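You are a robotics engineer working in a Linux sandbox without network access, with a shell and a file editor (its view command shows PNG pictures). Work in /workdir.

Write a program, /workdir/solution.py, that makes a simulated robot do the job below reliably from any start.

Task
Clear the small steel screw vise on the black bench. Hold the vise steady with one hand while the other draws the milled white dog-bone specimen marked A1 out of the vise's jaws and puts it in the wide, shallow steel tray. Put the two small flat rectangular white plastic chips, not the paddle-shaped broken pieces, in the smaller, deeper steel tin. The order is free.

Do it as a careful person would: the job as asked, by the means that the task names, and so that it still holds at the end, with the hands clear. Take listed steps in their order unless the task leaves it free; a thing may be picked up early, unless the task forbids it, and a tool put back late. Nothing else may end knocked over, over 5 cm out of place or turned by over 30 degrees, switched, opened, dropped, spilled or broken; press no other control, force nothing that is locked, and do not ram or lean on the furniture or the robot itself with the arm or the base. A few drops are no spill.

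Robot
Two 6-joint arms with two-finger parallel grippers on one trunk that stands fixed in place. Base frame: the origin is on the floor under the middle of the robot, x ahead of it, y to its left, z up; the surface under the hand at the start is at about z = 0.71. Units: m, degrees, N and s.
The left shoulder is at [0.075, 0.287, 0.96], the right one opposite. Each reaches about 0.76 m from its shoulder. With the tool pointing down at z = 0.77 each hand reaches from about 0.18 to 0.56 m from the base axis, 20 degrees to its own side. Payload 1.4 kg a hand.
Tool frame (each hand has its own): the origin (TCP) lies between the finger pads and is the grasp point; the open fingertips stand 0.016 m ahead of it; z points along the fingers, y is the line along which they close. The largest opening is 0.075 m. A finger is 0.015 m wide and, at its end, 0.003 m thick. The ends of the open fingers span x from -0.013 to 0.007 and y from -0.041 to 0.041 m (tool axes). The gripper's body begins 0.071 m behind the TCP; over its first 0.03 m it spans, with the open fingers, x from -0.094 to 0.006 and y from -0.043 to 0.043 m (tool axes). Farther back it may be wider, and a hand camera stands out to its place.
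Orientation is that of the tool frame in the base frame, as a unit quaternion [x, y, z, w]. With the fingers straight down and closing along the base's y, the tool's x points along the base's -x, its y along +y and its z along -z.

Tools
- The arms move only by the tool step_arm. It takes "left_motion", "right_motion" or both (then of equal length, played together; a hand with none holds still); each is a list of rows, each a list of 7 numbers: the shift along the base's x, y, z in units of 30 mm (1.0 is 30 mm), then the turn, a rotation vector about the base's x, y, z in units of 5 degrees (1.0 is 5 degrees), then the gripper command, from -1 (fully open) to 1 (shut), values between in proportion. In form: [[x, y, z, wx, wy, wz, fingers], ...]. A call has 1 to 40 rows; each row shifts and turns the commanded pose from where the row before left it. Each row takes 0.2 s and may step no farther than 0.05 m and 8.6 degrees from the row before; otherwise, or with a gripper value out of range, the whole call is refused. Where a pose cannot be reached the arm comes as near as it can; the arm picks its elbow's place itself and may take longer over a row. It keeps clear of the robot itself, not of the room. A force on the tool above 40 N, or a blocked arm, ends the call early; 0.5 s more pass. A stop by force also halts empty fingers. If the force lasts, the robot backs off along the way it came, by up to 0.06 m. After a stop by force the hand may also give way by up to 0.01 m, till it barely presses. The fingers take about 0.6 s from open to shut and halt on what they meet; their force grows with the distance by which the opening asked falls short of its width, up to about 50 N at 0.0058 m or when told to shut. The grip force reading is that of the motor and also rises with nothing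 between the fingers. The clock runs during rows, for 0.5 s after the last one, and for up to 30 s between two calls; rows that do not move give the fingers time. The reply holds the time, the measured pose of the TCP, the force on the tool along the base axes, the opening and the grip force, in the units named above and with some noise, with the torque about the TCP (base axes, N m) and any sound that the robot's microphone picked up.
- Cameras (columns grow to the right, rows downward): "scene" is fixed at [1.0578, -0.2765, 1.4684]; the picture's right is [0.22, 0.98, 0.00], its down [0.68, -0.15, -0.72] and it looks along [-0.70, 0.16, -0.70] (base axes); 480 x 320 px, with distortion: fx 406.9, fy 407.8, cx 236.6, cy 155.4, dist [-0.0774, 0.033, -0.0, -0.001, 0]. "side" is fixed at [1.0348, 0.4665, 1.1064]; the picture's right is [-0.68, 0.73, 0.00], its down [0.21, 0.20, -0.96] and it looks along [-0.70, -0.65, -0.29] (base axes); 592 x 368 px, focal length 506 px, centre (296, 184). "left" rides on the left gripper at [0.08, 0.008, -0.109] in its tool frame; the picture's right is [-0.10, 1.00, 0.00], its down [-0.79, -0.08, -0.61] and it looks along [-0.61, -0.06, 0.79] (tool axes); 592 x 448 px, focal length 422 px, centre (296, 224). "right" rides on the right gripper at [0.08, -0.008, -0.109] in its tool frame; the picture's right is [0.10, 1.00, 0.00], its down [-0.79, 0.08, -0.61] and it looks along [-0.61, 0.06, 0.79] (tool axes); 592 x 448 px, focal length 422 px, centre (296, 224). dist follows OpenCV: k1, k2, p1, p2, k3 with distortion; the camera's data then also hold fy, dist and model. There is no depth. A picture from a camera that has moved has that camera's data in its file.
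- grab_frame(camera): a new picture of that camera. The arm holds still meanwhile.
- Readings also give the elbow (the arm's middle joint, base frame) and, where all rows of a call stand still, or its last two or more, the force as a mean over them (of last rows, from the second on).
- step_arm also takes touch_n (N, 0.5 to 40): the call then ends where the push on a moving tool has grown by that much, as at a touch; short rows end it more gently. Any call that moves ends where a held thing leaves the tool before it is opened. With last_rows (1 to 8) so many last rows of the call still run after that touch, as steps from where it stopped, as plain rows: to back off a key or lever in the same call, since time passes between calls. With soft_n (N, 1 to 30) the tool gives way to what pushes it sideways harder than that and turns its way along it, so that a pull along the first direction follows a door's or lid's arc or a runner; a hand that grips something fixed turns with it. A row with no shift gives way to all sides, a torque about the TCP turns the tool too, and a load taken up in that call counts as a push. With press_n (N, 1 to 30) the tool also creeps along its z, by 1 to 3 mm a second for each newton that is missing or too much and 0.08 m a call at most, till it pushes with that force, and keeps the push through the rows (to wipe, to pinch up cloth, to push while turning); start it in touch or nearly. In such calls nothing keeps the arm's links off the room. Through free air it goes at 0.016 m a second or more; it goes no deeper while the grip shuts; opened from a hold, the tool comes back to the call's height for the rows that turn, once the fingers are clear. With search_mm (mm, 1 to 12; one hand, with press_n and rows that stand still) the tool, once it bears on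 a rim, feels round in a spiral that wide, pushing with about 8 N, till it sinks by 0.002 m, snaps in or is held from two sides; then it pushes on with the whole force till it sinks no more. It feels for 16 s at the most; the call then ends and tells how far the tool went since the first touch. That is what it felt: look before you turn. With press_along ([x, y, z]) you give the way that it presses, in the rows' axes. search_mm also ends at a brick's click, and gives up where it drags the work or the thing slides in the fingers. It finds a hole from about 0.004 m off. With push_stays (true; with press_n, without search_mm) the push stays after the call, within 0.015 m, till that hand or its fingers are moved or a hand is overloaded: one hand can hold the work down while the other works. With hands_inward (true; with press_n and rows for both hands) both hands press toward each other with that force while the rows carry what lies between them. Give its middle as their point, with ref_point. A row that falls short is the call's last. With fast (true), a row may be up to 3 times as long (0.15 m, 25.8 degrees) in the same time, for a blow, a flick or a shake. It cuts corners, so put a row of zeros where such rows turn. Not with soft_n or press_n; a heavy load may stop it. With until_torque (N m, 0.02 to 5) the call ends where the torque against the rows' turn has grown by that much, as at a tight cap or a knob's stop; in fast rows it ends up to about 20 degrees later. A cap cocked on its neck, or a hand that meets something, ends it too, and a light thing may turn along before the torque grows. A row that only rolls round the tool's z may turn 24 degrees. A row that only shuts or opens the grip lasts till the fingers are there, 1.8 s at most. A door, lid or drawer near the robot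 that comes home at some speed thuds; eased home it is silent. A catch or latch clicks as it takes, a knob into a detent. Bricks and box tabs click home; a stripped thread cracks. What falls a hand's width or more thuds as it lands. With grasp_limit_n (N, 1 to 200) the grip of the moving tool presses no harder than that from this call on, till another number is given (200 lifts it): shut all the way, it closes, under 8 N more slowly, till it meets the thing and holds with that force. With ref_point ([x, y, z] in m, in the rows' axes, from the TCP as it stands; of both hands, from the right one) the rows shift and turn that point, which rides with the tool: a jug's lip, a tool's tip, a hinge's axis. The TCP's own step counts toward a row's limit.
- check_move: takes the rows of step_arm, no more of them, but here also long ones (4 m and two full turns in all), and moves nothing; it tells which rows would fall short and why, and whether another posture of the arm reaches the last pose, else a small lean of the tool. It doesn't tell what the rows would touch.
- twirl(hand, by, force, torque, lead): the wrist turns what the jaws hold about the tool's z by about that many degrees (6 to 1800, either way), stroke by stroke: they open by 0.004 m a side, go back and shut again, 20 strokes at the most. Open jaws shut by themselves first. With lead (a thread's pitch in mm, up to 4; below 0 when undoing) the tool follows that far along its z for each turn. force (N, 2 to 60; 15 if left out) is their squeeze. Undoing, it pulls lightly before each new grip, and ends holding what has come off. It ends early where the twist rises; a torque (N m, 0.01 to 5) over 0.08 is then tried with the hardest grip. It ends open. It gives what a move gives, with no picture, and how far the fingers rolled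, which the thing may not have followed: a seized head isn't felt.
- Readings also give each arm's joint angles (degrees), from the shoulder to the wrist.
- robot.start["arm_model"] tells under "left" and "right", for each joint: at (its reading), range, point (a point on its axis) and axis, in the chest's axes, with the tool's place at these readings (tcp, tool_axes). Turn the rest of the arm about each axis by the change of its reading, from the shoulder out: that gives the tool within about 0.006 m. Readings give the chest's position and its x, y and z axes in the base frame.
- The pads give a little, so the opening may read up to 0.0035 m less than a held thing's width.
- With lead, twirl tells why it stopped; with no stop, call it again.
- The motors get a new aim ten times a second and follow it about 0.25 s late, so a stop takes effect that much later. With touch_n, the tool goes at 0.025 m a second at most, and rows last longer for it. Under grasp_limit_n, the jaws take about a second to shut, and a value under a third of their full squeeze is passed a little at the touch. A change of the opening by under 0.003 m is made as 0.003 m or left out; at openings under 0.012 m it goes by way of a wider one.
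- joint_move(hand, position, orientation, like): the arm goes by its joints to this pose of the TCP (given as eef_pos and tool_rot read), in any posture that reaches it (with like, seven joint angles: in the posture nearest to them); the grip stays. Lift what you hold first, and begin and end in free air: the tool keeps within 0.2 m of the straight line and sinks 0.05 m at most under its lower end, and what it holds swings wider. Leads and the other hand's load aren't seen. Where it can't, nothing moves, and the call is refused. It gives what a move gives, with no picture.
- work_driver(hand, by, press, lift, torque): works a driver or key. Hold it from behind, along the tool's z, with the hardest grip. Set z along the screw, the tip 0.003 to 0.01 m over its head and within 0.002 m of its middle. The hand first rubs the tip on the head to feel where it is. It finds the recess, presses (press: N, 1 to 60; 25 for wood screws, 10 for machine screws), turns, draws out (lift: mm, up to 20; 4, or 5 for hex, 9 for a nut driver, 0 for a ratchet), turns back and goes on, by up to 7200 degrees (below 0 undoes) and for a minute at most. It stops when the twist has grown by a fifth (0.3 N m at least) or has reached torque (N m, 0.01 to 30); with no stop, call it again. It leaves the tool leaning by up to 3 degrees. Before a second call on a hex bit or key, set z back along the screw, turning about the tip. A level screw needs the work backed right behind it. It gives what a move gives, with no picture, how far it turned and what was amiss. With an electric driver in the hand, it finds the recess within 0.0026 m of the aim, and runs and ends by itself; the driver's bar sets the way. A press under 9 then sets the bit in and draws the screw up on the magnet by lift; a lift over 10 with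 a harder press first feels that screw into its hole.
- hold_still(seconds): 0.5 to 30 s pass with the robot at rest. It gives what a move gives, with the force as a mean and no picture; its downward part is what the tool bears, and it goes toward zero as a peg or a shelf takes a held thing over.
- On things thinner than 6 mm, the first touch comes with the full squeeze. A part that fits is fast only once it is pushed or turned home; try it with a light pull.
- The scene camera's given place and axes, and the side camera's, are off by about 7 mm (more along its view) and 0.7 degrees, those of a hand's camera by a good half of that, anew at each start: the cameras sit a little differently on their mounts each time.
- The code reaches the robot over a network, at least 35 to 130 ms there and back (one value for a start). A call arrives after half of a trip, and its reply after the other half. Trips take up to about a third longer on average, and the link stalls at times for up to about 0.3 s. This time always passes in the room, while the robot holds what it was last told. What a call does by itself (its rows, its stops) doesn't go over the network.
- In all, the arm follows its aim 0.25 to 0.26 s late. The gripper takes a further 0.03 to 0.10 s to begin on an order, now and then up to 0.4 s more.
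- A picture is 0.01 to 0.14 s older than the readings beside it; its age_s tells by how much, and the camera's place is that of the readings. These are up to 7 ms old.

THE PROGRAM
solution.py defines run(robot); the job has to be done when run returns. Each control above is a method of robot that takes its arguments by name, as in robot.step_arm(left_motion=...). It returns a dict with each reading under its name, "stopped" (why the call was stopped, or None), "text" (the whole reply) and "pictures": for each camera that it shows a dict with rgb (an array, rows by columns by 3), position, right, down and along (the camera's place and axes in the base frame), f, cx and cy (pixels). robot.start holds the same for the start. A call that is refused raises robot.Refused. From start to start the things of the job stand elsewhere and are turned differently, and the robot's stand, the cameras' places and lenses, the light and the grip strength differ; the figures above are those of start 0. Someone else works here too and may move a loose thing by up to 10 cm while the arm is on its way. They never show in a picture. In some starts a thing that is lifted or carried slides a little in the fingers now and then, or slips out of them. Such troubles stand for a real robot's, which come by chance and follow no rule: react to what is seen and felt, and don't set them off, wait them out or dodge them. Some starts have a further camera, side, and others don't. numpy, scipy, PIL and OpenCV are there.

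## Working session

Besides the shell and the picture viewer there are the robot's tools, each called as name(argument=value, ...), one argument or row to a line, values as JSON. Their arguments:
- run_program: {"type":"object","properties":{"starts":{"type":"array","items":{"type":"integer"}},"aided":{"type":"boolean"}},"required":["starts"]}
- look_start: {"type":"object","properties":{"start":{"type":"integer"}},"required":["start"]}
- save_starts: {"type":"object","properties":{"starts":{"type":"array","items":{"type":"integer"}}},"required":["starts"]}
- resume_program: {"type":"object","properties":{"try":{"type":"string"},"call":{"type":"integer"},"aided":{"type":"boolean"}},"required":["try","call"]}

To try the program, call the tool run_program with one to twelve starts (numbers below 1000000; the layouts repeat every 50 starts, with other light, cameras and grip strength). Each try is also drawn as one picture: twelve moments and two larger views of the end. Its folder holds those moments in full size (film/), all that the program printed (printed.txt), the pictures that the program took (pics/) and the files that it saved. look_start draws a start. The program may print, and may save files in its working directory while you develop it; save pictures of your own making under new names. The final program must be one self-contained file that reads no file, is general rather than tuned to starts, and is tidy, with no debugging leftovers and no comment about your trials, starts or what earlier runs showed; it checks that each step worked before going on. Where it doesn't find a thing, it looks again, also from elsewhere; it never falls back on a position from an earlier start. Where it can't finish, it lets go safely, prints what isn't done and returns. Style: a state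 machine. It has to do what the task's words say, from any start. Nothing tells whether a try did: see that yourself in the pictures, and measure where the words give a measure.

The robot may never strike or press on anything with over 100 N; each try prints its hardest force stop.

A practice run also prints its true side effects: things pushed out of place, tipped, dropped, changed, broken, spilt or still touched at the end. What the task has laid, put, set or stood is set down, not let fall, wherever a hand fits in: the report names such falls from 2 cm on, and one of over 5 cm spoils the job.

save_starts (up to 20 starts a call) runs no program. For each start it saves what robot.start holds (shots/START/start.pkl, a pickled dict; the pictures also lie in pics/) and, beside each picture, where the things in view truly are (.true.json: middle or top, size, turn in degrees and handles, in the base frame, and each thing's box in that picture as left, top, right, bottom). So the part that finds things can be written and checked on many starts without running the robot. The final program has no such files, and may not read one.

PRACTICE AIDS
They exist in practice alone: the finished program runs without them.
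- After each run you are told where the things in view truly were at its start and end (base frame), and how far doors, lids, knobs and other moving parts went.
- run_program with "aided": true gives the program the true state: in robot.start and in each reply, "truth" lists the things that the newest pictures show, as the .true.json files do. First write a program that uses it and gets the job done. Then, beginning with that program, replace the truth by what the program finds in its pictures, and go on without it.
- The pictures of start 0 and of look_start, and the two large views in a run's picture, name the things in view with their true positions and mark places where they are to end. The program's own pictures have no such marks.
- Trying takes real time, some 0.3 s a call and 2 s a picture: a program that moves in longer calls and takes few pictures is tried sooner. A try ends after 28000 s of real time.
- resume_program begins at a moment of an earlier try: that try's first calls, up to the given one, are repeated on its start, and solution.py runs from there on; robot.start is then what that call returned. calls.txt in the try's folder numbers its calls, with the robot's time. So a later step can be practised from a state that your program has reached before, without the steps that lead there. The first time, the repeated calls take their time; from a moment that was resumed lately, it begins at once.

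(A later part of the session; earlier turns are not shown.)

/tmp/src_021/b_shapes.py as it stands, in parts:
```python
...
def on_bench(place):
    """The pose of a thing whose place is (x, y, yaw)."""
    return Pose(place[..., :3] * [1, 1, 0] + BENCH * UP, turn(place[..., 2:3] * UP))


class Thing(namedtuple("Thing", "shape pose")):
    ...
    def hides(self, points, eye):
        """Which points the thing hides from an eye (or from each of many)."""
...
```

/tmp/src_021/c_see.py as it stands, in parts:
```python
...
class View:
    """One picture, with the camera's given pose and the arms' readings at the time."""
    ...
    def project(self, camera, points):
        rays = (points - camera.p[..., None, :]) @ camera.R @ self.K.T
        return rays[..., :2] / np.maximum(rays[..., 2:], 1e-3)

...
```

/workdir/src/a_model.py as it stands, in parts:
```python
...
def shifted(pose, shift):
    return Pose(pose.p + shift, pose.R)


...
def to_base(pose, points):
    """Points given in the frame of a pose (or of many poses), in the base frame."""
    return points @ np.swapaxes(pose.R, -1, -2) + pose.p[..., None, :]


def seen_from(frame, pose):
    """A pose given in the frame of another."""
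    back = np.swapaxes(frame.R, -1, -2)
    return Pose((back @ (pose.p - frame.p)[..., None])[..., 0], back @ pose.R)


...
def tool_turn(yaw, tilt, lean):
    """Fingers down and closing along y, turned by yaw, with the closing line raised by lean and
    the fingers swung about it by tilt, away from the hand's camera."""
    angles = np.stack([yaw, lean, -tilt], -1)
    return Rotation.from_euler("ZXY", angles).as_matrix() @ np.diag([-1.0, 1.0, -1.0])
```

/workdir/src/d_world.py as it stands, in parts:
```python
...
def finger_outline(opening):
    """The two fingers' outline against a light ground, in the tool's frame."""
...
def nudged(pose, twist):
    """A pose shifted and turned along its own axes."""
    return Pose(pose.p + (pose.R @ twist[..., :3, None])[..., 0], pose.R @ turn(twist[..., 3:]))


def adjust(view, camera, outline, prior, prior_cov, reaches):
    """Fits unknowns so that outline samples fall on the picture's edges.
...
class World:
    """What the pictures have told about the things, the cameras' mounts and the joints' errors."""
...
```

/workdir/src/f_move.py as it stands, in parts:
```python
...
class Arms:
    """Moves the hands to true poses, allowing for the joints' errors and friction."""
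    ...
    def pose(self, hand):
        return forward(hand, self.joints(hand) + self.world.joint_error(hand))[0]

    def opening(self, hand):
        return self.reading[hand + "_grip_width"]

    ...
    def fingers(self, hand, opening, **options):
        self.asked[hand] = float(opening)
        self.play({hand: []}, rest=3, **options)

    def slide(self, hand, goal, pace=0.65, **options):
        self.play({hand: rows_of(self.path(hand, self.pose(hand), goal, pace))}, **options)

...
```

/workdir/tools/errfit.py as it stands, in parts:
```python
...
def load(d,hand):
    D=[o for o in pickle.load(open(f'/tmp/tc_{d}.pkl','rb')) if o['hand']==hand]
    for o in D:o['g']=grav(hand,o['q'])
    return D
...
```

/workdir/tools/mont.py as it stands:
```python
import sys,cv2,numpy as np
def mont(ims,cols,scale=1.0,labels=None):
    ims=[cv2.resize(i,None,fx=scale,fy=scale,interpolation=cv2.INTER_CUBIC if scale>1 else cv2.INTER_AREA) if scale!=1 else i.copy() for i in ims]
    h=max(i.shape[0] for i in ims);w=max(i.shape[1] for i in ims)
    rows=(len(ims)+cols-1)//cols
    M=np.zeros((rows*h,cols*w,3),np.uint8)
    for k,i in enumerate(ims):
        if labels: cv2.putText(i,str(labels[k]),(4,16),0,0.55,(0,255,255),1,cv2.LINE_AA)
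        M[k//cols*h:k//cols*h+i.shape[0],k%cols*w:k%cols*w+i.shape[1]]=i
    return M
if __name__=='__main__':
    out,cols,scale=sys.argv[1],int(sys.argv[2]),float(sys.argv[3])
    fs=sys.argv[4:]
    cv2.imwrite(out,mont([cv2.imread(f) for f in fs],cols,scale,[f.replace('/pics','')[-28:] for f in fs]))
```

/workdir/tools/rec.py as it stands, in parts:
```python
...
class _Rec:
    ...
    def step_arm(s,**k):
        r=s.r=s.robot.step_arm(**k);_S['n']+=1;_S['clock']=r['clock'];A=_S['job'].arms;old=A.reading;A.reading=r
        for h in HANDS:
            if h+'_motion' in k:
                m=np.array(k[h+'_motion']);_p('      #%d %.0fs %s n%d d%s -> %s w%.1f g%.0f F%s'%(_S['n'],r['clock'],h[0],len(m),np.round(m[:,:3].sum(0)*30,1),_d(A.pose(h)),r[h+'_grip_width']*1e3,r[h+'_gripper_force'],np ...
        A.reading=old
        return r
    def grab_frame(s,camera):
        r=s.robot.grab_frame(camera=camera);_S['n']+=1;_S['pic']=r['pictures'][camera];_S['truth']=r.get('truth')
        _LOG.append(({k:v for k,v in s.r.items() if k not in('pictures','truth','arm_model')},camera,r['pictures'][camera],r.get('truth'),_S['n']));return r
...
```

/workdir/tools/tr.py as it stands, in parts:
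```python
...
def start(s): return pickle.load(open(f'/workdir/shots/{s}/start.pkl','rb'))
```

```bash
cd /workdir && ls runs/025_start24 | head -30; python3 - <<'E'
import cv2,numpy as np
ims=[]
for c,(x0,y0) in (('right',(200,100)),('left',(260,110))):
    row=[]
    for i in (0,2,3,4,5):
        im=cv2.imread(f'runs/025_start24/x_{i}_{c}.png')[y0:y0+150,x0:x0+150]
        row.append(cv2.resize(im,None,fx=2.2,fy=2.2,interpolation=cv2.INTER_CUBIC))
    ims.append(np.hstack(row))
cv2.imwrite('v/a.png',np.vstack(ims))
E
```

```text
calls.txt
film
film.png
pics
printed.txt
solution.py
x_0_left.png
x_0_right.png
x_0_side.png
x_1_left.png
x_1_right.png
x_1_side.png
x_2_left.png
x_2_right.png
x_2_side.png
x_3_left.png
x_3_right.png
x_3_side.png
x_4_left.png
x_4_right.png
x_4_side.png
x_5_left.png
x_5_right.png
x_5_side.png
```

View /workdir/v/a.png

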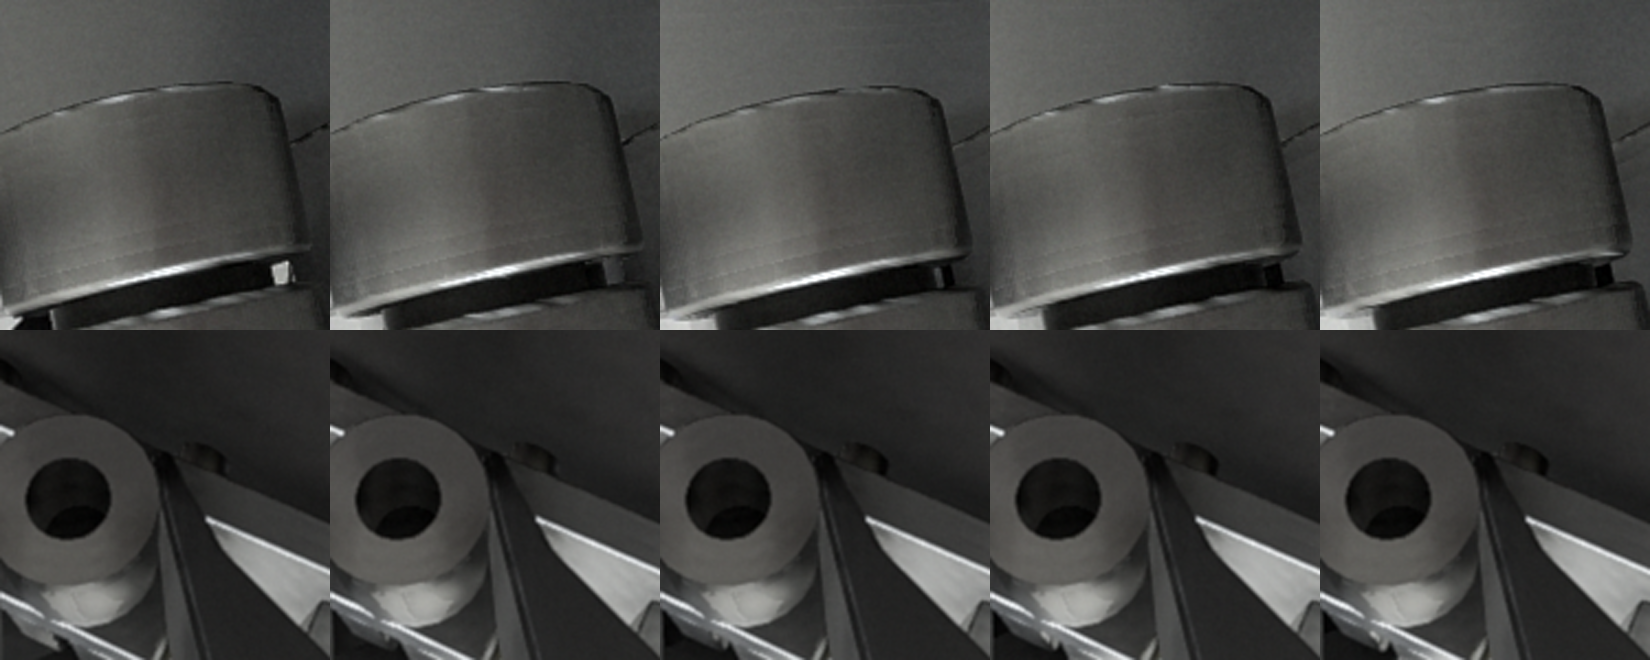

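```bash
cd /workdir && python3 - <<'E'
import cv2,numpy as np
row=[]
for i in (0,2,3,4,5):
    im=cv2.imread(f'runs/025_start24/x_{i}_side.png')
    if i==0: full=im
    row.append(cv2.resize(im[190:340,130:280],None,fx=2.2,fy=2.2,interpolation=cv2.INTER_CUBIC))
r=np.hstack(row);f=np.zeros((368,r.shape[1],3),np.uint8);f[:,:592]=full;f[:,600:600+592]=im
cv2.imwrite('v/a.png',np.vstack([f,r]))
E
```

```text
(no output)
```

View /workdir/v/a.png

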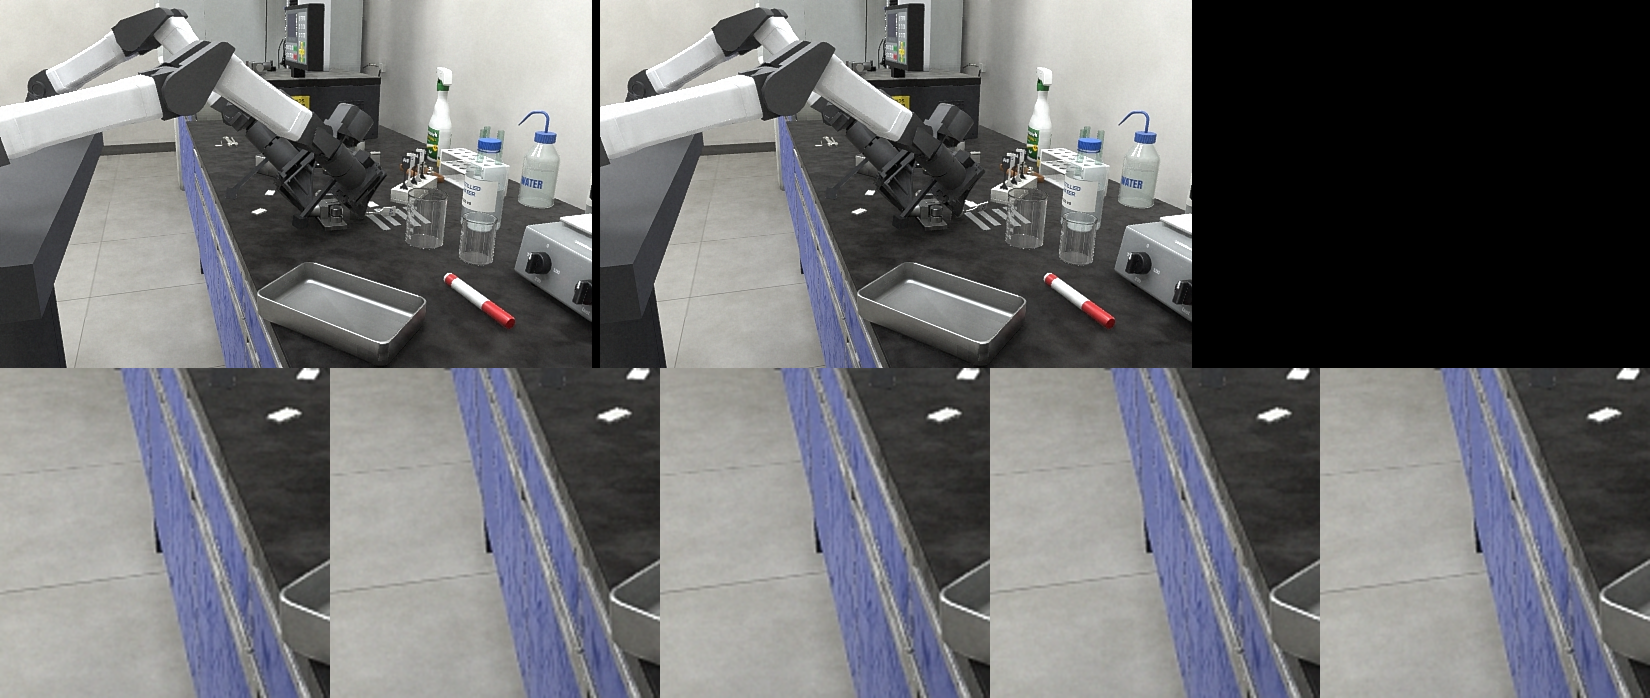

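```bash
cd /workdir && cat > solution.py <<'E'
def run(robot):
    r=robot.step_arm(right_motion=[[0,0,0,0,0,0,1]]*3,grasp_limit_n=20)
    print(r['right_grip_width'],r['right_gripper_force'],r['clock'])
E
```

```text
(no output)
```

resume_program(
  try="024_start24",
  call=63,
)

```text
start 24: the program ran to its end; ended at 124 s after 1 calls; force stops 0; side effects: lower grip is still touched; picture: runs/026_start24/film.png
truly, at the start (base frame, m): lower grip middle [0.607, -0.053, 0.732], turned -90.0 degrees; dog-bone specimen middle [0.694, -0.051, 0.721], turned -94.0 degrees; steel sample tray middle [0.518, -0.394, 0.727], turned -52.0 degrees; plastic offcut middle [0.497, 0.042, 0.712], turned -144.0 degrees; scrap tin middle [0.618, 0.323, 0.735], turned -56.0 degrees; plastic offcut middle [0.549, 0.16, 0.712], turned -116.0 degrees; lower grip jaw middle [0.63, -0.038, 0.739], slid to 0.002 (shut 0.0, open 0.006); lower grip clamp screw middle [0.629, 0.027, 0.74], turned to 480.0 degrees (shut 0.0, open 1320.0)
truly, at the end (base frame, m): lower grip middle [0.607, -0.052, 0.733], turned -93.0 degrees; dog-bone specimen middle [0.692, -0.035, 0.712], turned 23.0 degrees; steel sample tray middle [0.518, -0.394, 0.727], turned -52.0 degrees; plastic offcut middle [0.497, 0.042, 0.712], turned -144.0 degrees; scrap tin middle [0.618, 0.323, 0.735], turned -56.0 degrees; plastic offcut middle [0.549, 0.16, 0.712], turned -116.0 degrees; aluminium strip middle [0.72, -0.046, 0.711], turned -90.0 degrees; lower grip jaw middle [0.631, -0.039, 0.739], slid to 0.002 (shut 0.0, open 0.006); first strip end middle [0.72, -0.096, 0.711], turned to -0.0 degrees (shut 0.0, open 90.0); specimen half middle [0.735, -0.01, 0.713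], turned 23.0 degrees; aluminium strip middle [0.751, -0.031, 0.711], turned -90.0 degrees; second strip end middle [0.751, -0.081, 0.711], turned to 0.0 degrees (shut 0.0, open 90.0); spent specimen piece middle [0.715, 0.025, 0.711], turned 180.0 degrees; lower grip clamp screw middle [0.633, 0.026, 0.74], turned to 480.0 degrees (shut 0.0, open 1320.0); aluminium strip middle [0.788, -0.043, 0.711], turned -90.0 degrees; spent specimen piece middle [0.75, 0.035, 0.711], turned 5.0 degrees
truly, parts that move: lower grip jaw slides from 0 (shut) to 6 (open) mm: 2 at the start, 2 to 2 on the way, 2 at the end; lower grip clamp screw turns from 0 (shut) to 1320 (open) degrees: 480 at the start, 480 to 480 on the way, 480 at the end; first strip end turns from 0 (shut) to 90 (open) degrees: 0 at the start, 0 to 0 on the way, -0 at the end; second strip end turns from 0 (shut) to 90 (open) degrees: 0 at the start, 0 to 0 on the way, 0 at the end
0.0 39.9 123.7
```

```bash
cd /workdir && cat > solution.py <<'E'
def run(robot):
    r=robot.step_arm(right_motion=[[0,0,0,0,0,0,1]]*3,grasp_limit_n=4)
    print(r['right_grip_width'],r['right_gripper_force'],r['clock'])
    r=robot.step_arm(right_motion=[[0,0,0,0,0,0,1]]*3,grasp_limit_n=20)
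    print(r['right_grip_width'],r['right_gripper_force'],r['clock'])
E
```

```text
(no output)
```

resume_program(
  try="024_start24",
  call=63,
)

```text
start 24: the program ran to its end; ended at 125 s after 2 calls; force stops 0; side effects: lower grip is still touched; specimen is still touched; picture: runs/027_start24/film.png
truly, at the start (base frame, m): lower grip middle [0.607, -0.053, 0.732], turned -90.0 degrees; dog-bone specimen middle [0.694, -0.051, 0.721], turned -94.0 degrees; steel sample tray middle [0.518, -0.394, 0.727], turned -52.0 degrees; plastic offcut middle [0.497, 0.042, 0.712], turned -144.0 degrees; scrap tin middle [0.618, 0.323, 0.735], turned -56.0 degrees; plastic offcut middle [0.549, 0.16, 0.712], turned -116.0 degrees; lower grip jaw middle [0.63, -0.038, 0.739], slid to 0.002 (shut 0.0, open 0.006); lower grip clamp screw middle [0.629, 0.027, 0.74], turned to 480.0 degrees (shut 0.0, open 1320.0)
truly, at the end (base frame, m): lower grip middle [0.607, -0.052, 0.733], turned -93.0 degrees; dog-bone specimen middle [0.695, -0.037, 0.712], turned -9.0 degrees; steel sample tray middle [0.518, -0.394, 0.727], turned -52.0 degrees; plastic offcut middle [0.497, 0.042, 0.712], turned -144.0 degrees; scrap tin middle [0.618, 0.323, 0.735], turned -56.0 degrees; plastic offcut middle [0.549, 0.16, 0.712], turned -116.0 degrees; aluminium strip middle [0.72, -0.046, 0.711], turned -90.0 degrees; lower grip jaw middle [0.631, -0.039, 0.739], slid to 0.002 (shut 0.0, open 0.006); first strip end middle [0.72, -0.096, 0.711], turned to -0.0 degrees (shut 0.0, open 90.0); specimen half middle [0.745, -0.036, 0.713], turned -10.0 degrees; aluminium strip middle [0.751, -0.031, 0.711], turned -90.0 degrees; second strip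 end middle [0.751, -0.081, 0.711], turned to 0.0 degrees (shut 0.0, open 90.0); spent specimen piece middle [0.715, 0.025, 0.711], turned 180.0 degrees; lower grip clamp screw middle [0.633, 0.026, 0.74], turned to 480.0 degrees (shut 0.0, open 1320.0); aluminium strip middle [0.788, -0.043, 0.711], turned -90.0 degrees; spent specimen piece middle [0.75, 0.035, 0.711], turned 5.0 degrees
truly, parts that move: lower grip jaw slides from 0 (shut) to 6 (open) mm: 2 at the start, 2 to 2 on the way, 2 at the end; lower grip clamp screw turns from 0 (shut) to 1320 (open) degrees: 480 at the start, 480 to 480 on the way, 480 at the end; first strip end turns from 0 (shut) to 90 (open) degrees: 0 at the start, 0 to 0 on the way, -0 at the end; second strip end turns from 0 (shut) to 90 (open) degrees: 0 at the start, 0 to 0 on the way, 0 at the end
0.0 0.0 123.9
0.0 0.1 125.2
```

```bash
cd /workdir && cat src/[a-f]_*.py > solution.py && cat >> solution.py <<'E'
def run(robot):
    w=World(['left','right']);A=Arms(robot,w);A.asked['right']=0.0218
    A.fingers('left',0.04)
    s=A.pose('left')
    A.slide('left',shifted(s,[-0.02,0.02,0.03]),0.3)
    A.slide('left',shifted(s,[-0.04,0.12,0.1]),0.5)
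    A.asked['left']=0.075
    R=tool_turn(-62*DEG,30*DEG,0.0)
    t=np.array([0.69,-0.05,0.72])
    A.slide('left',Pose(t-0.27*R@CAMERA_AIM-R@CAMERA_PLACE['left'],R),0.6,rest=3)
    def pic(tag):
        cv2.imwrite(f'x_{tag}.png',robot.grab_frame(camera='left')['pictures']['left']['rgb'][...,::-1])
    pic(0)
    for i,o in enumerate((0.016,0.0125,0.009,0.005,0)):
        A.fingers('right',o);pic(i+1);print(A.opening('right'))
E
```

```text
(no output)
```

resume_program(
  try="024_start24",
  call=63,
)

```text
start 24: the program ran to its end; ended at 141 s after 15 calls; force stops 0; side effects: none; picture: runs/028_start24/film.png
truly, at the start (base frame, m): lower grip middle [0.607, -0.053, 0.732], turned -90.0 degrees; dog-bone specimen middle [0.694, -0.051, 0.721], turned -94.0 degrees; steel sample tray middle [0.518, -0.394, 0.727], turned -52.0 degrees; plastic offcut middle [0.497, 0.042, 0.712], turned -144.0 degrees; scrap tin middle [0.618, 0.323, 0.735], turned -56.0 degrees; plastic offcut middle [0.549, 0.16, 0.712], turned -116.0 degrees; lower grip jaw middle [0.63, -0.038, 0.739], slid to 0.002 (shut 0.0, open 0.006); lower grip clamp screw middle [0.629, 0.027, 0.74], turned to 480.0 degrees (shut 0.0, open 1320.0)
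truly, at the end (base frame, m): lower grip middle [0.606, -0.052, 0.732], turned -96.0 degrees; dog-bone specimen middle [0.695, -0.037, 0.713], turned -147.0 degrees; steel sample tray middle [0.518, -0.394, 0.727], turned -52.0 degrees; plastic offcut middle [0.497, 0.042, 0.712], turned -144.0 degrees; scrap tin middle [0.618, 0.323, 0.735], turned -56.0 degrees; plastic offcut middle [0.549, 0.16, 0.712], turned -116.0 degrees; aluminium strip middle [0.72, -0.046, 0.711], turned -90.0 degrees; lower grip jaw middle [0.63, -0.039, 0.739], slid to 0.002 (shut 0.0, open 0.006); first strip end middle [0.72, -0.096, 0.711], turned to -0.0 degrees (shut 0.0, open 90.0); specimen half middle [0.744, -0.026, 0.713], turned 38.0 degrees; aluminium strip middle [0.751, -0.031, 0.711], turned -90.0 degrees; second strip end middle [0.751, -0.081, 0.711], turned to 0.0 degrees (shut 0.0, open 90.0); spent specimen piece middle [0.715, 0.025, 0.711], turned 180.0 degrees; lower grip clamp screw middle [0.636, 0.025, 0.74], turned to 480.0 degrees (shut 0.0, open 1320.0); aluminium strip middle [0.788, -0.043, 0.711], turned -90.0 degrees; spent specimen piece middle [0.75, 0.035, 0.711], turned 5.0 degrees
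truly, parts that move: lower grip jaw slides from 0 (shut) to 6 (open) mm: 2 at the start, 2 to 2 on the way, 2 at the end; lower grip clamp screw turns from 0 (shut) to 1320 (open) degrees: 480 at the start, 480 to 480 on the way, 480 at the end; first strip end turns from 0 (shut) to 90 (open) degrees: 0 at the start, 0 to 0 on the way, -0 at the end; second strip end turns from 0 (shut) to 90 (open) degrees: 0 at the start, 0 to 0 on the way, 0 at the end
0.016
0.0129
0.0094
0.0043
0.0
```

```bash
cd /workdir && python3 - <<'E'
import cv2,numpy as np
ims=[cv2.imread(f'runs/028_start24/x_{i}.png') for i in range(6)]
c=[cv2.resize(im[40:190,180:400],None,fx=2.6,fy=2.6,interpolation=cv2.INTER_CUBIC) for im in ims]
cv2.imwrite('v/a.png',np.vstack([np.hstack(c[:3]),np.hstack(c[3:])]))
E
```

```text
(no output)
```

View /workdir/v/a.png

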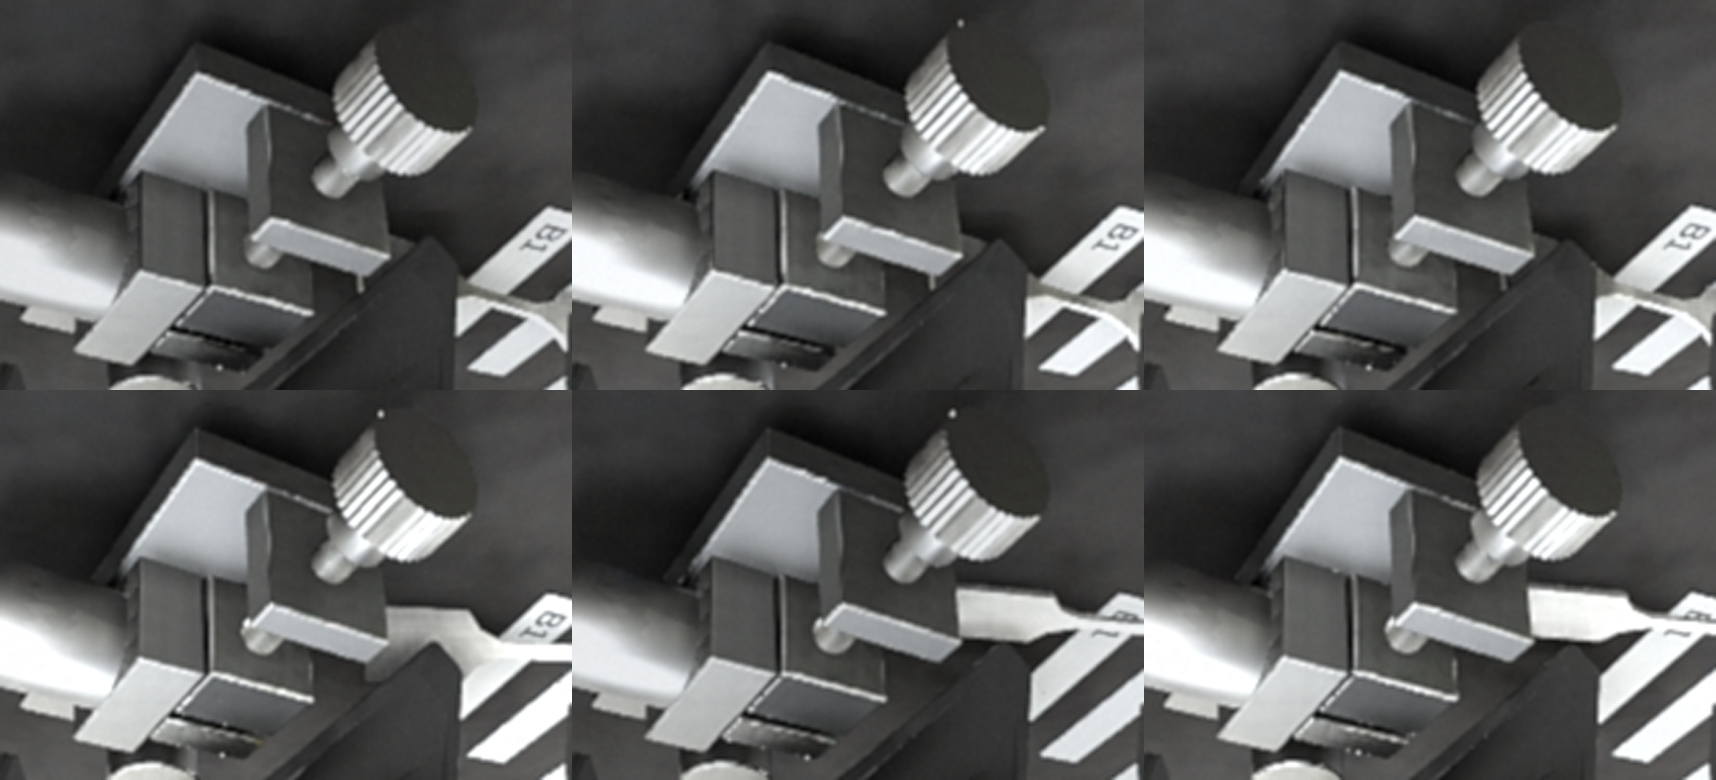

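```bash
cd /workdir && cat tools/dev.py | head -60; sed -n 1,75p src/c_see.py; ls runs/028_start24/pics | tail -14
```

```text
import sys,pickle,glob,time;sys.path.insert(0,'/workdir/tools')
exec(''.join(open(f).read() for f in sorted(glob.glob('/workdir/src/[a-y]_*.py'))))
from mont import mont
np.set_printoptions(precision=3,suppress=True,linewidth=220)
def mkview(L):
    r,c,p=L[:3]
    J={h:inverse(h,Pose(np.array(r[h+'_eef_pos']),Rotation.from_quat(r[h+'_tool_rot']).as_matrix()))[0] for h in HANDS}
    v=View(c,p,J,{h:r[h+'_grip_width'] for h in HANDS});v.rgb=p['rgb'];return v
KIND={'lower grip':'vise','steel sample tray':'tray','scrap tin':'tin','plastic offcut':'chip','dog-bone specimen':'specimen'}
def tplaces(T):
    out=[]
    for t in T or []:
        k=KIND.get(t['name'])
        if not k:continue
        c=np.array(t['centre'][:2]);y=t['yaw']*DEG
        if k=='vise':y+=np.pi/2
        if k=='specimen':
            o=[u for u in T if u['name']=='specimen half']
            if o:d=np.array(o[0]['centre'][:2])-c;y=np.arctan2(d[1],d[0]);c=c+d/2
            else:y=y+np.pi/2 if t['tilt']>45 else y+np.pi;c=c+.025*heading(np.array(y))[:2]
        out.append((k,np.r_[c,y]))
    return out
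def canvas(v):
    im=cv2.cvtColor(np.clip(v.gray,0,255).astype(np.uint8),cv2.COLOR_GRAY2BGR);im[v.free==0,0]=110;return im
def drawfit(im,w,v,f,label=''):
    cam=w.camera(v,f.mean);th=Thing(f.shape,on_bench(f.mean[-4:-1]));o,_=w.visible(v,th,'')
    U=v.project(cam,to_base(th.pose,o[0]))
    for u,s,m in zip(U,f.shown,f.matched):
        if s:cv2.circle(im,(int(u[0]*8),int(u[1]*8)),9,(0,220,0) if m else (0,0,255),-1,cv2.LINE_AA,3)
    if label:cv2.putText(im,label,tuple(int(a) for a in U.mean(0)),0,.45,(0,255,255),1,cv2.LINE_AA)
def restore(d,i):
    """World before picture i of run dir d, its view, wanted set, log entry"""
    L=pickle.load(open(f'/workdir/runs/{d}/log.pkl','rb'))[i];w=World(['left','right']);f=w.filter
    f.names,f.mean,f.cov,sh,wanted=L[5];w.shapes={n:globals()[k] for n,k in sh.items()};w.chip_count=50;w.anchored=set(HANDS)
    return w,mkview(L),wanted,L
# ------------------------------------------------------------------------------------- seeing

WORK_AREA = np.array([[0.26, -0.60], [0.88, 0.56]])
GRID_STEP = 0.006
GRID = np.stack(np.broadcast_arrays(np.arange(*WORK_AREA[:, 0], GRID_STEP)[:, None],
                                    np.arange(*WORK_AREA[:, 1], GRID_STEP), BENCH), -1)
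CELL = 0.0015
DIRECTIONS = 24


class View:
    """One picture, with the camera's given pose and the arms' readings at the time."""

    def __init__(self, name, picture, joints, openings):
        self.name, self.joints, self.openings = name, joints, openings
        self.given = Pose(np.array(picture["position"], float), np.array(
            [picture["right"], picture["down"], picture["along"]], float).T)
        self.f = picture["f"]
        self.K = np.array([[self.f, 0, picture["cx"]],
                           [0, picture.get("fy") or self.f, picture["cy"]], [0, 0, 1.0]])
        gray = np.asarray(picture["rgb"], np.float32).mean(2)
        self.gray = cv2.GaussianBlur(gray, (0, 0), 0.6)
        if picture.get("dist") is not None:
            lens = cv2.initUndistortRectifyMap(self.K, np.array(picture["dist"], float), None,
                                               self.K, gray.shape[::-1], cv2.CV_32FC1)
            self.gray = cv2.remap(self.gray, *lens, cv2.INTER_LINEAR, borderMode=cv2.BORDER_REPLICATE)
        self.free = np.zeros(gray.shape, np.uint8)
        self.free[2:-2, 2:-2] = 1

    def project(self, camera, points):
        rays = (points - camera.p[..., None, :]) @ camera.R @ self.K.T
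        return rays[..., :2] / np.maximum(rays[..., 2:], 1e-3)

    def cover(self, camera, centres, radii):
        """Marks what lies behind a convex cluster of spheres as hidden."""
        depth = (centres - camera.p) @ camera.R[:, 2]
        ahead = depth > radii + 0.01
        if ahead.any():
            ring = heading(np.arange(10) * np.pi / 5) @ camera.R.T
            rim = centres[ahead, None] + (radii[ahead, None, None] + 0.0015) * ring
            pixels = np.clip(self.project(camera, rim.reshape(-1, 3)), -5000, 5000)
            cv2.fillConvexPoly(self.free, cv2.convexHull(pixels.astype(np.int32)), 0)

    def shows(self, pixels):
        limit = np.array(self.free.shape[::-1]) - 1
        column, row = np.clip(np.round(pixels), 0, limit).astype(int).T
        return self.free[row, column] > 0

    def brightness(self, pixels):
        return cv2.remap(self.gray, pixels[None].astype(np.float32), None, cv2.INTER_LINEAR,
                         borderMode=cv2.BORDER_REPLICATE)[0]

    def outline(self, camera, points, along, outward):
        """Pixels of outline samples, and the outline's outward normals in the picture."""
        pixels = self.project(camera, points)
        normals = unit(self.project(camera, points + 1e-3 * along) - pixels)[:, ::-1] * [1, -1]
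        away = dot(self.project(camera, points + 1e-3 * outward) - pixels, normals)
        return pixels, normals * np.where(away < 0, -1, 1)[:, None]

    def edges(self, pixels, normals, reach):
        """Offset (px) of the nearest clear fall in brightness along each normal, and if there is one."""
        steps = np.arange(-reach - 1, reach + 1.01, 0.5)
        profile = 0
        for aside in (-1, 0, 1):
            at = (pixels + aside * normals[:, ::-1] * [1, -1])[:, None] + steps[:, None] * normals[:, None]
            profile = profile + cv2.remap(self.gray, at.astype(np.float32), None, cv2.INTER_LINEAR,
                                          borderMode=cv2.BORDER_REPLICATE) / 3
        fall = profile[:, :-2] - profile[:, 2:]
        before, here, after = fall[:, :-2], fall[:, 1:-1], fall[:, 2:]
        contrast = here / (profile[:, 2:-2] + 60) * (here >= before) * (here >= after)
        steps = steps[2:-2]
        best = (np.minimum(contrast, 0.15) * np.exp(-0.7 * (steps / reach) ** 2)).argmax(1)
        a, b, c, strength = (v[np.arange(len(best)), best] for v in (before, here, after, contrast))
        fine = np.clip(0.5 * (a - c) / np.minimum(a - 2 * b + c, -1e-3), -0.5, 0.5)
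        return steps[best] + 0.5 * fine, strength > 0.04
088_left.json
088_left.png
091_left.json
091_left.png
093_left.json
093_left.png
095_left.json
095_left.png
097_left.json
097_left.png
099_left.json
099_left.png
```

```bash
cd /workdir && cat > /tmp/m.py <<'E'
exec(open('/workdir/tools/dev.py').read())
import json
from scipy.optimize import least_squares
J=json.load(open('runs/028_start24/pics/099_left.json'));print({k:v for k,v in J.items() if k in('position','f','cx','cy','age_s')})
J['rgb']=cv2.imread('runs/028_start24/x_5.png')[...,::-1]
if 'f' not in J: print(J.keys())
v=View('left',J,None,None)
pl=np.array([.606,-.052,-6*DEG]);th=Thing(VISE,on_bench(pl))
w=World(['left']);cam0=v.given
best=None
for k in range(300):
    pr=np.r_[np.random.normal(size=3)*.012,np.random.normal(size=3)*0.01,0.3]
    cam=lambda x:seen_from(th.pose,nudged(cam0,x[...,:6]))
    sh=~th.hides(to_base(th.pose,VISE.points),cam0.p)&(VISE.points[:,1]>-0.0)
    m,c,h=adjust(v,cam,[a[sh] for a in(VISE.points,VISE.along,VISE.outward)],pr,np.diag([.02]*3+[.05]*3+[.3])**2,[10,7,5,3,2,2])
    if best is None or h.sum()>best[0]:best=(h.sum(),m,sh.sum())
print(best)
cam=nudged(cam0,best[1][:6])
im=np.ascontiguousarray(J['rgb'][...,::-1]);Z=4
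im=cv2.resize(im,None,fx=Z,fy=Z,interpolation=cv2.INTER_CUBIC)
def dots(P,c):
    for u in v.project(cam,P):cv2.circle(im,tuple(int((a+.5)*Z) for a in u),2,c,-1)
dots(to_base(th.pose,VISE.points),(0,255,0))
dots(to_base(on_bench(np.array([.719,-.053,-4*DEG])),STANDING.points),(0,0,255))
H=Pose(np.array([.681,-.055,BENCH+.021]),tool_turn(19*DEG,49*DEG,17*DEG))
dots(to_base(H,finger_outline(0)[0]),(255,128,0))
cv2.imwrite('v/a.png',im[0:900,600:1900])
E
python3 /tmp/m.py
```

```text
{'position': [0.546, 0.1642, 0.8826], 'f': 421.8, 'cx': 296.0, 'cy': 224.0, 'age_s': 0.02}
(np.int64(63), array([-0.005,  0.001, -0.006, -0.001,  0.041, -0.01 ,  0.429]), np.int64(73))
```

View /workdir/v/a.png

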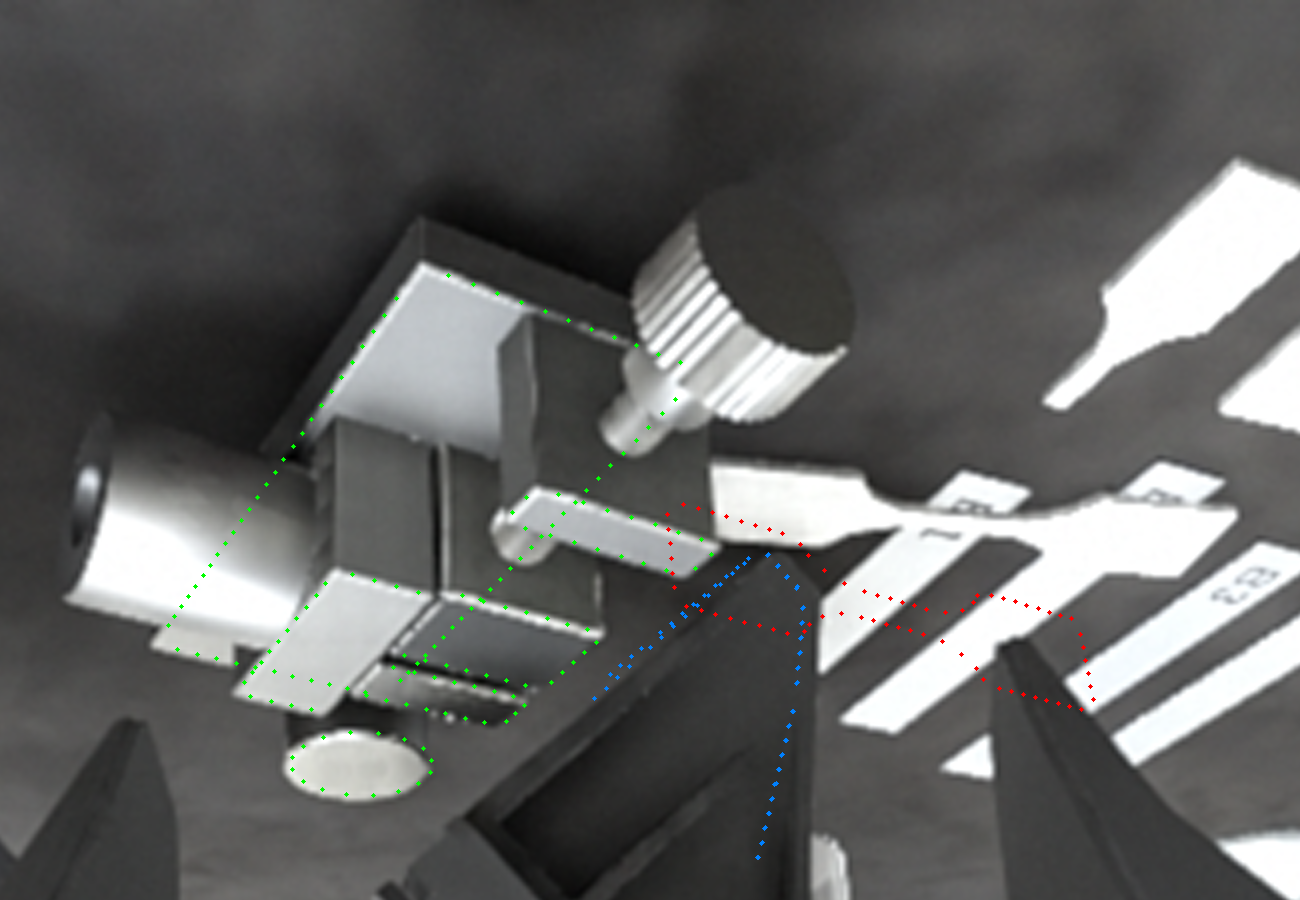

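```bash
cd /workdir && cat tools/plantest.py | head -50; for d in runs/02[0-4]_* runs/01[6-9]_*; do [ -f $d/dev.txt ] && python3 tools/sum.py $(basename $d) | grep -A1 "hold_vise" | grep -E "take spec|hold_vise" | head -2 | sed -E 's/p[0-9]+[LR][a-z0-9]*//g; s/ s[0-9.]+\/[0-9.]+\/[0-9.]+//; s/put spec.*//; s/(take|hold_vise) spec/ /' | tr '\n' ' ' | cut -c1-190 | sed "s/^/$(basename $d) /"; echo; done | grep -v '^$' | tail -40
```

```text
exec(open('/workdir/tools/dev.py').read())
cv2.setNumThreads(1);from tr import truth
def world_of(s):
    w=World(['left','right']);n=0
    seen=[]
    for k,p in tplaces(truth(s)):
        if any(k==kk and np.linalg.norm(p[:2]-pp[:2])<.01 for kk,pp in seen):continue
        seen.append((k,p));name=k
        if k=='chip':n+=1;name=f'chip {n}'
        w.shapes[name]=SHAPES[k][0] if not(k=='specimen' and s==5) else LYING
        w.filter.reset(name,[1e-3]*3,p)
    return w
def desc(g):
    if g is None:return 'NONE'
    R=g.pose.R;a=Rotation.from_matrix(R@np.diag([-1.,1,-1])).as_euler('ZXY')/DEG
    return f'c{g.cost:.1f} w{g.width*1e3:.0f} y{a[0]:.0f} l{a[1]:.0f} t{-a[2]:.0f}'
if __name__=='__main__':
  for s in map(int,sys.argv[1:]):
    w=world_of(s);P=Planner(w);t0=time.time();out=f'{s} V{w.filter["vise"][:2]}'
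    P.crowded_from=w.filter['vise'][0]+.1
    for hand in('right','left'):
        h=P.hold(OTHER[hand]);o=arm_spheres(OTHER[hand],h.pose,h.opening);d=P.grip(hand,'specimen',o);a,r=arm_spheres(hand,d.pose,d.opening)
        ap=min((np.linalg.norm(a[:,None]+l*UP-o[0],axis=2)-r-r[:,None]).min() for l in(0,.04,.09))
        out+=f' | {hand[0]} '+desc(d)+f' sp{inverse(hand,d.pose)[1]*1e3:.0f} hold '+desc(h)+f' ap{ap*1e3:.0f}'
        if d.cost<UNFIT:break
    print(out,round(time.time()-t0,1),flush=True);continue
    w.forget('specimen')
    for n in w.chips():
        g=P.grip('left',n);out+=f' | {n} '+desc(g)
        if g:
            ld=held_points(w.thing(n),g.pose,g);p=P.setdown('left','tin',ld,g.width+.012,(None,[]));out+=' put '+desc(p and Grip(p,0,0,0))
    print(out,round(time.time()-t0,1),flush=True)
020_start0    r#35  (525 -59 36.9 y-1 l-28 t39) w26 o46 c7.2 sp102 d(-1 1 2) w26.4 g19     r#48  (631 -68 23.7 y16 l12 t38) w2 o22 c4.5 sp36 d(-1 -1 -1) w1.3 g21  
020_start1    r#35  (528 48 40.4 y89 l-3 t-42) w30 o49 c2.6 sp26 d(-1 1 -0) w31.0 g17     r#48  (579 -8 24.3 y-4 l11 t31) w2 o22 c1.7 sp36 d(1 0 -0) w1.7 g20  
020_start2    r#38  (580 72 40.1 y93 l2 t-43) w30 o50 c4.1 sp23 d(1 0 -3) w30.0 g18     r#52  (635 18 23.0 y11 l12 t44) w2 o22 c3.4 sp20 d(1 1 -0) w1.5 g23  
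020_start3    r#36  (582 96 41.5 y90 l-4 t-40) w30 o49 c5.1 sp29 d(-2 1 -5) w30.0 g19     r#50  (634 38 22.8 y10 l15 t45) w2 o22 c3.9 sp19 d(3 3 5) w1.2 g27  
020_start4    r#32  (525 56 39.4 y90 l-3 t-42) w30 o49 c2.5 sp26 d(-1 0 -1) w29.9 g17     r#47  (578 1 24.3 y-3 l11 t31) w2 o22 c1.8 sp33 d(1 1 -2) w1.4 g21  
020_start6    r#37  (540 56 39.7 y90 l0 t-44) w30 o49 c2.6 sp27 d(-1 0 -2) w30.0 g22     r#51  (593 -0 24.1 y-1 l12 t32) w2 o22 c1.7 sp27 d(-1 0 -0) w1.4 g34  
021_start10    r#36   (486 59 37.0 y-19 l-18 t43) w26 o46 c1.3 sp186 d(2 -1 1) w26.4 g18     r#56  (588 -17 22.8 y0 l4 t33) w2 o22 c0.6 sp27 d(1 0 -3) w1.5 g21  
021_start11    r#37  (588 48 42.6 y-87 l2 t54) w30 o50 c4.7 sp32 d(-2 2 -1) w30.4 g15     r#50  (640 -6 23.3 y6 l15 t41) w2 o22 c4.2 sp22 d(2 2 1) w1.4 g22  
021_start12    r#34  (529 44 39.2 y88 l-3 t-41) w30 o49 c2.6 sp30 d(-1 0 -2) w30.0 g16     r#48  (581 -13 23.5 y-4 l12 t30) w2 o22 c1.8 sp37 d(-2 0 -4) w1.5 g23  
021_start13    r#32  (583 43 44.4 y90 l-4 t-36) w30 o50 c5.1 sp23 d(-2 0 0) w30.0 g17     r#45  (634 -15 23.6 y6 l16 t38) w2 o22 c3.7 sp22 d(-1 -2 -3) w1.5 g19  
021_start14    r#32  (575 44 40.2 y89 l-2 t-42) w30 o50 c3.2 sp25 d(0 0 -0) w30.0 g16     r#45  (625 -13 23.7 y1 l15 t37) w2 o22 c2.3 sp24 d(0 0 -0) w1.5 g24  
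021_start7    r#42  (580 6 42.1 y-89 l3 t55) w30 o50 c4.0 sp29 d(0 0 -1) w30.4 g20     r#56  (632 -51 23.9 y5 l15 t35) w2 o22 c3.3 sp25 d(0 1 0) w1.2 g22  
021_start8    r#35  (579 107 38.5 y91 l-1 t-40) w30 o49 c5.5 sp26 d(0 0 -2) w30.2 g19     r#48  (632 50 22.7 y11 l17 t46) w2 o22 c4.5 sp18 d(2 0 2) w1.4 g22  
021_start9    r#38   !!the left hand has no way to the vise!!     l#47  (545 -72 36.4 y22 l20 t47) w26 o46 c2.1 sp148 d(1 1 1) w26.1 g20  
022_start10    r#131  (551 53 44.1 y87 l-2 t-40) w30 o49 c3.5 sp39 d(-1 0 2) w30.3 g19     r#143   !!a move was stopped in row 2 (right hand): the force on the tool passed its limit at 45 N (the reading
022_start9    r#38  (581 53 41.0 y90 l-3 t-41) w30 o49 c3.7 sp26 d(0 0 -4) w30.6 g19     r#51  (631 -4 23.5 y6 l14 t40) w2 o22 c2.7 sp23 d(1 1 1) w1.5 g22  
023_start10    r#60  (542 38 44.2 y85 l-4 t-38) w30 o50 c3.4 sp38 d(1 0 1) w30.3 g20     r#74  (593 -17 24.0 y-5 l12 t31) w2 o22 c2.6 sp31 d(-2 -1 -3) w1.5 g22  
023_start15    r#39  (474 3 36.7 y-3 l-25 t42) w26 o46 c7.0 sp182 d(0 1 0) w26.3 g16     r#52  (586 -1 24.4 y23 l8 t32) w2 o22 c5.0 sp25 d(1 1 -3) w1.6 g24  
023_start16    r#35  (570 -5 44.4 y87 l-4 t-35) w30 o49 c6.1 sp16 d(0 2 -4) w29.9 g16     r#49  (622 -60 23.5 y-1 l15 t31) w2 o22 c3.4 sp27 d(-1 -1 -2) w1.4 g23  
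023_start17    r#59    (474 40 38.6 y-44 l-13 t28) w26 o46 c0.6 sp108 d(0 0 0) w27.4 g20     r#80  (586 -65 24.3 y-3 l1 t33) w2 o22 c0.3 sp47 d(-1 0 -1) w1.4 g22  
023_start18    r#38   !!the left hand has no way to the vise!!     l#47  (542 -60 38.9 y20 l17 t21) w26 o46 c0.7 sp48 d(-3 0 -1) w26.7 g16  
023_start19    r#43  (577 63 38.8 y91 l-1 t-42) w30 o49 c3.6 sp27 d(-1 0 1) w30.0 g20     r#56  (628 8 23.4 y6 l13 t41) w2 o22 c2.6 sp22 d(-1 0 -3) w1.4 g21  
023_start20    r#38  (555 -8 46.6 y-4 l-9 t56) w9 o18 c6.8 sp119 d(-1 2 -2) w8.7 g34     r#52  (626 -61 23.9 y7 l12 t36) w2 o22 c2.2 sp35 d(-1 -1 -4) w1.4 g24  
023_start22    r#45  (520 54 39.1 y89 l-3 t-41) w30 o49 c2.7 sp27 d(0 1 -2) w30.1 g18     r#59  (573 -0 23.8 y-4 l12 t32) w2 o22 c2.0 sp44 d(-1 0 -1) w1.4 g20  
024_start24    r#38  (581 -42 36.7 y-2 l-30 t39) w26 o46 c11.2 sp68 d(-1 -1 0) w26.9 g18     r#51  (692 -49 22.3 y19 l17 t49) w2 o22 c8.8 sp8 d(0 -1 -2) w0.0 g40 !!the right hand's fingers did not close
024_start26    r#38   (531 129 36.5 y-14 l-19 t47) w26 o46 c2.2 sp183 d(-2 0 -1) w26.3 g20     r#57  (624 51 22.5 y1 l14 t47) w2 o22 c1.6 sp21 d(0 0 1) w1.4 g22  
024_start27    r#38  (581 50 46.8 y0 l-9 t55) w9 o19 c8.5 sp124 d(-3 2 -5) w8.7 g34     r#52   (653 -4 22.8 y10 l17 t44) w2 o22 c4.1 sp20 d(3 -1 1) w1.7 g21  
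024_start28    r#56  (526 110 39.0 y94 l-0 t-43) w30 o50 c3.0 sp37 d(2 0 0) w30.6 g16     r#69  (579 56 23.9 y1 l15 t35) w2 o22 c2.2 sp24 d(0 0 -1) w1.6 g24  
024_start29    r#35  (597 76 41.9 y-89 l4 t55) w30 o50 c6.3 sp24 d(-1 1 -2) w31.0 g17     r#49  (646 15 22.7 y8 l15 t46) w2 o22 c4.1 sp20 d(1 1 -2) w1.7 g20  
016_start21    r#38  (580 42 40.1 y90 l-3 t-42) w30 o47 c3.6 sp23 d(-1 -1 -3) w29.9 g16     r#51  (630 -15 23.5 y3 l14 t38) w2 o22 c2.4 sp25 d(-2 -1 -3) w1.4 g24  
016_start23    l#36  (567 52 36.4 y2 l24 t45) w26 o46 c6.2 sp79 d(1 -1 -1) w25.8 g16     l#50  (683 58 22.7 y-23 l-7 t48) w2 o22 c4.7 sp15 d(-1 0 -3) w1.7 g20  
016_start25    r#37  (583 -3 42.6 y-87 l3 t55) w30 o50 c4.0 sp30 d(-4 -1 -3) w30.5 g16     r#50  (634 -59 23.8 y5 l15 t35) w2 o22 c3.3 sp26 d(2 2 1) w1.0 g48  
016_start3    r#36  (583 95 38.7 y92 l-0 t-42) w30 o50 c4.7 sp24 d(-1 0 -1) w30.2 g21     r#49  (633 37 22.7 y9 l12 t47) w2 o22 c3.7 sp21 d(0 -1 -2) w1.6 g28  
```

```bash
cd /workdir && cat > solution.py <<'E'
def run(robot):
    print(robot.start['right_eef_pos'])
    r=robot.step_arm(right_motion=[[-0.5/30,0,-5/30,0,0,0,1-2*0.0218/0.075]]+[[0,0,0,0,0,0,1-2*0.0218/0.075]])
    print(r['right_eef_pos'])
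    r=robot.step_arm(right_motion=[[0,0,0,0,0,0,1]]*3,grasp_limit_n=20)
    print(r['right_grip_width'],r['right_gripper_force'],r['right_eef_pos'])
E
```

```text
(no output)
```

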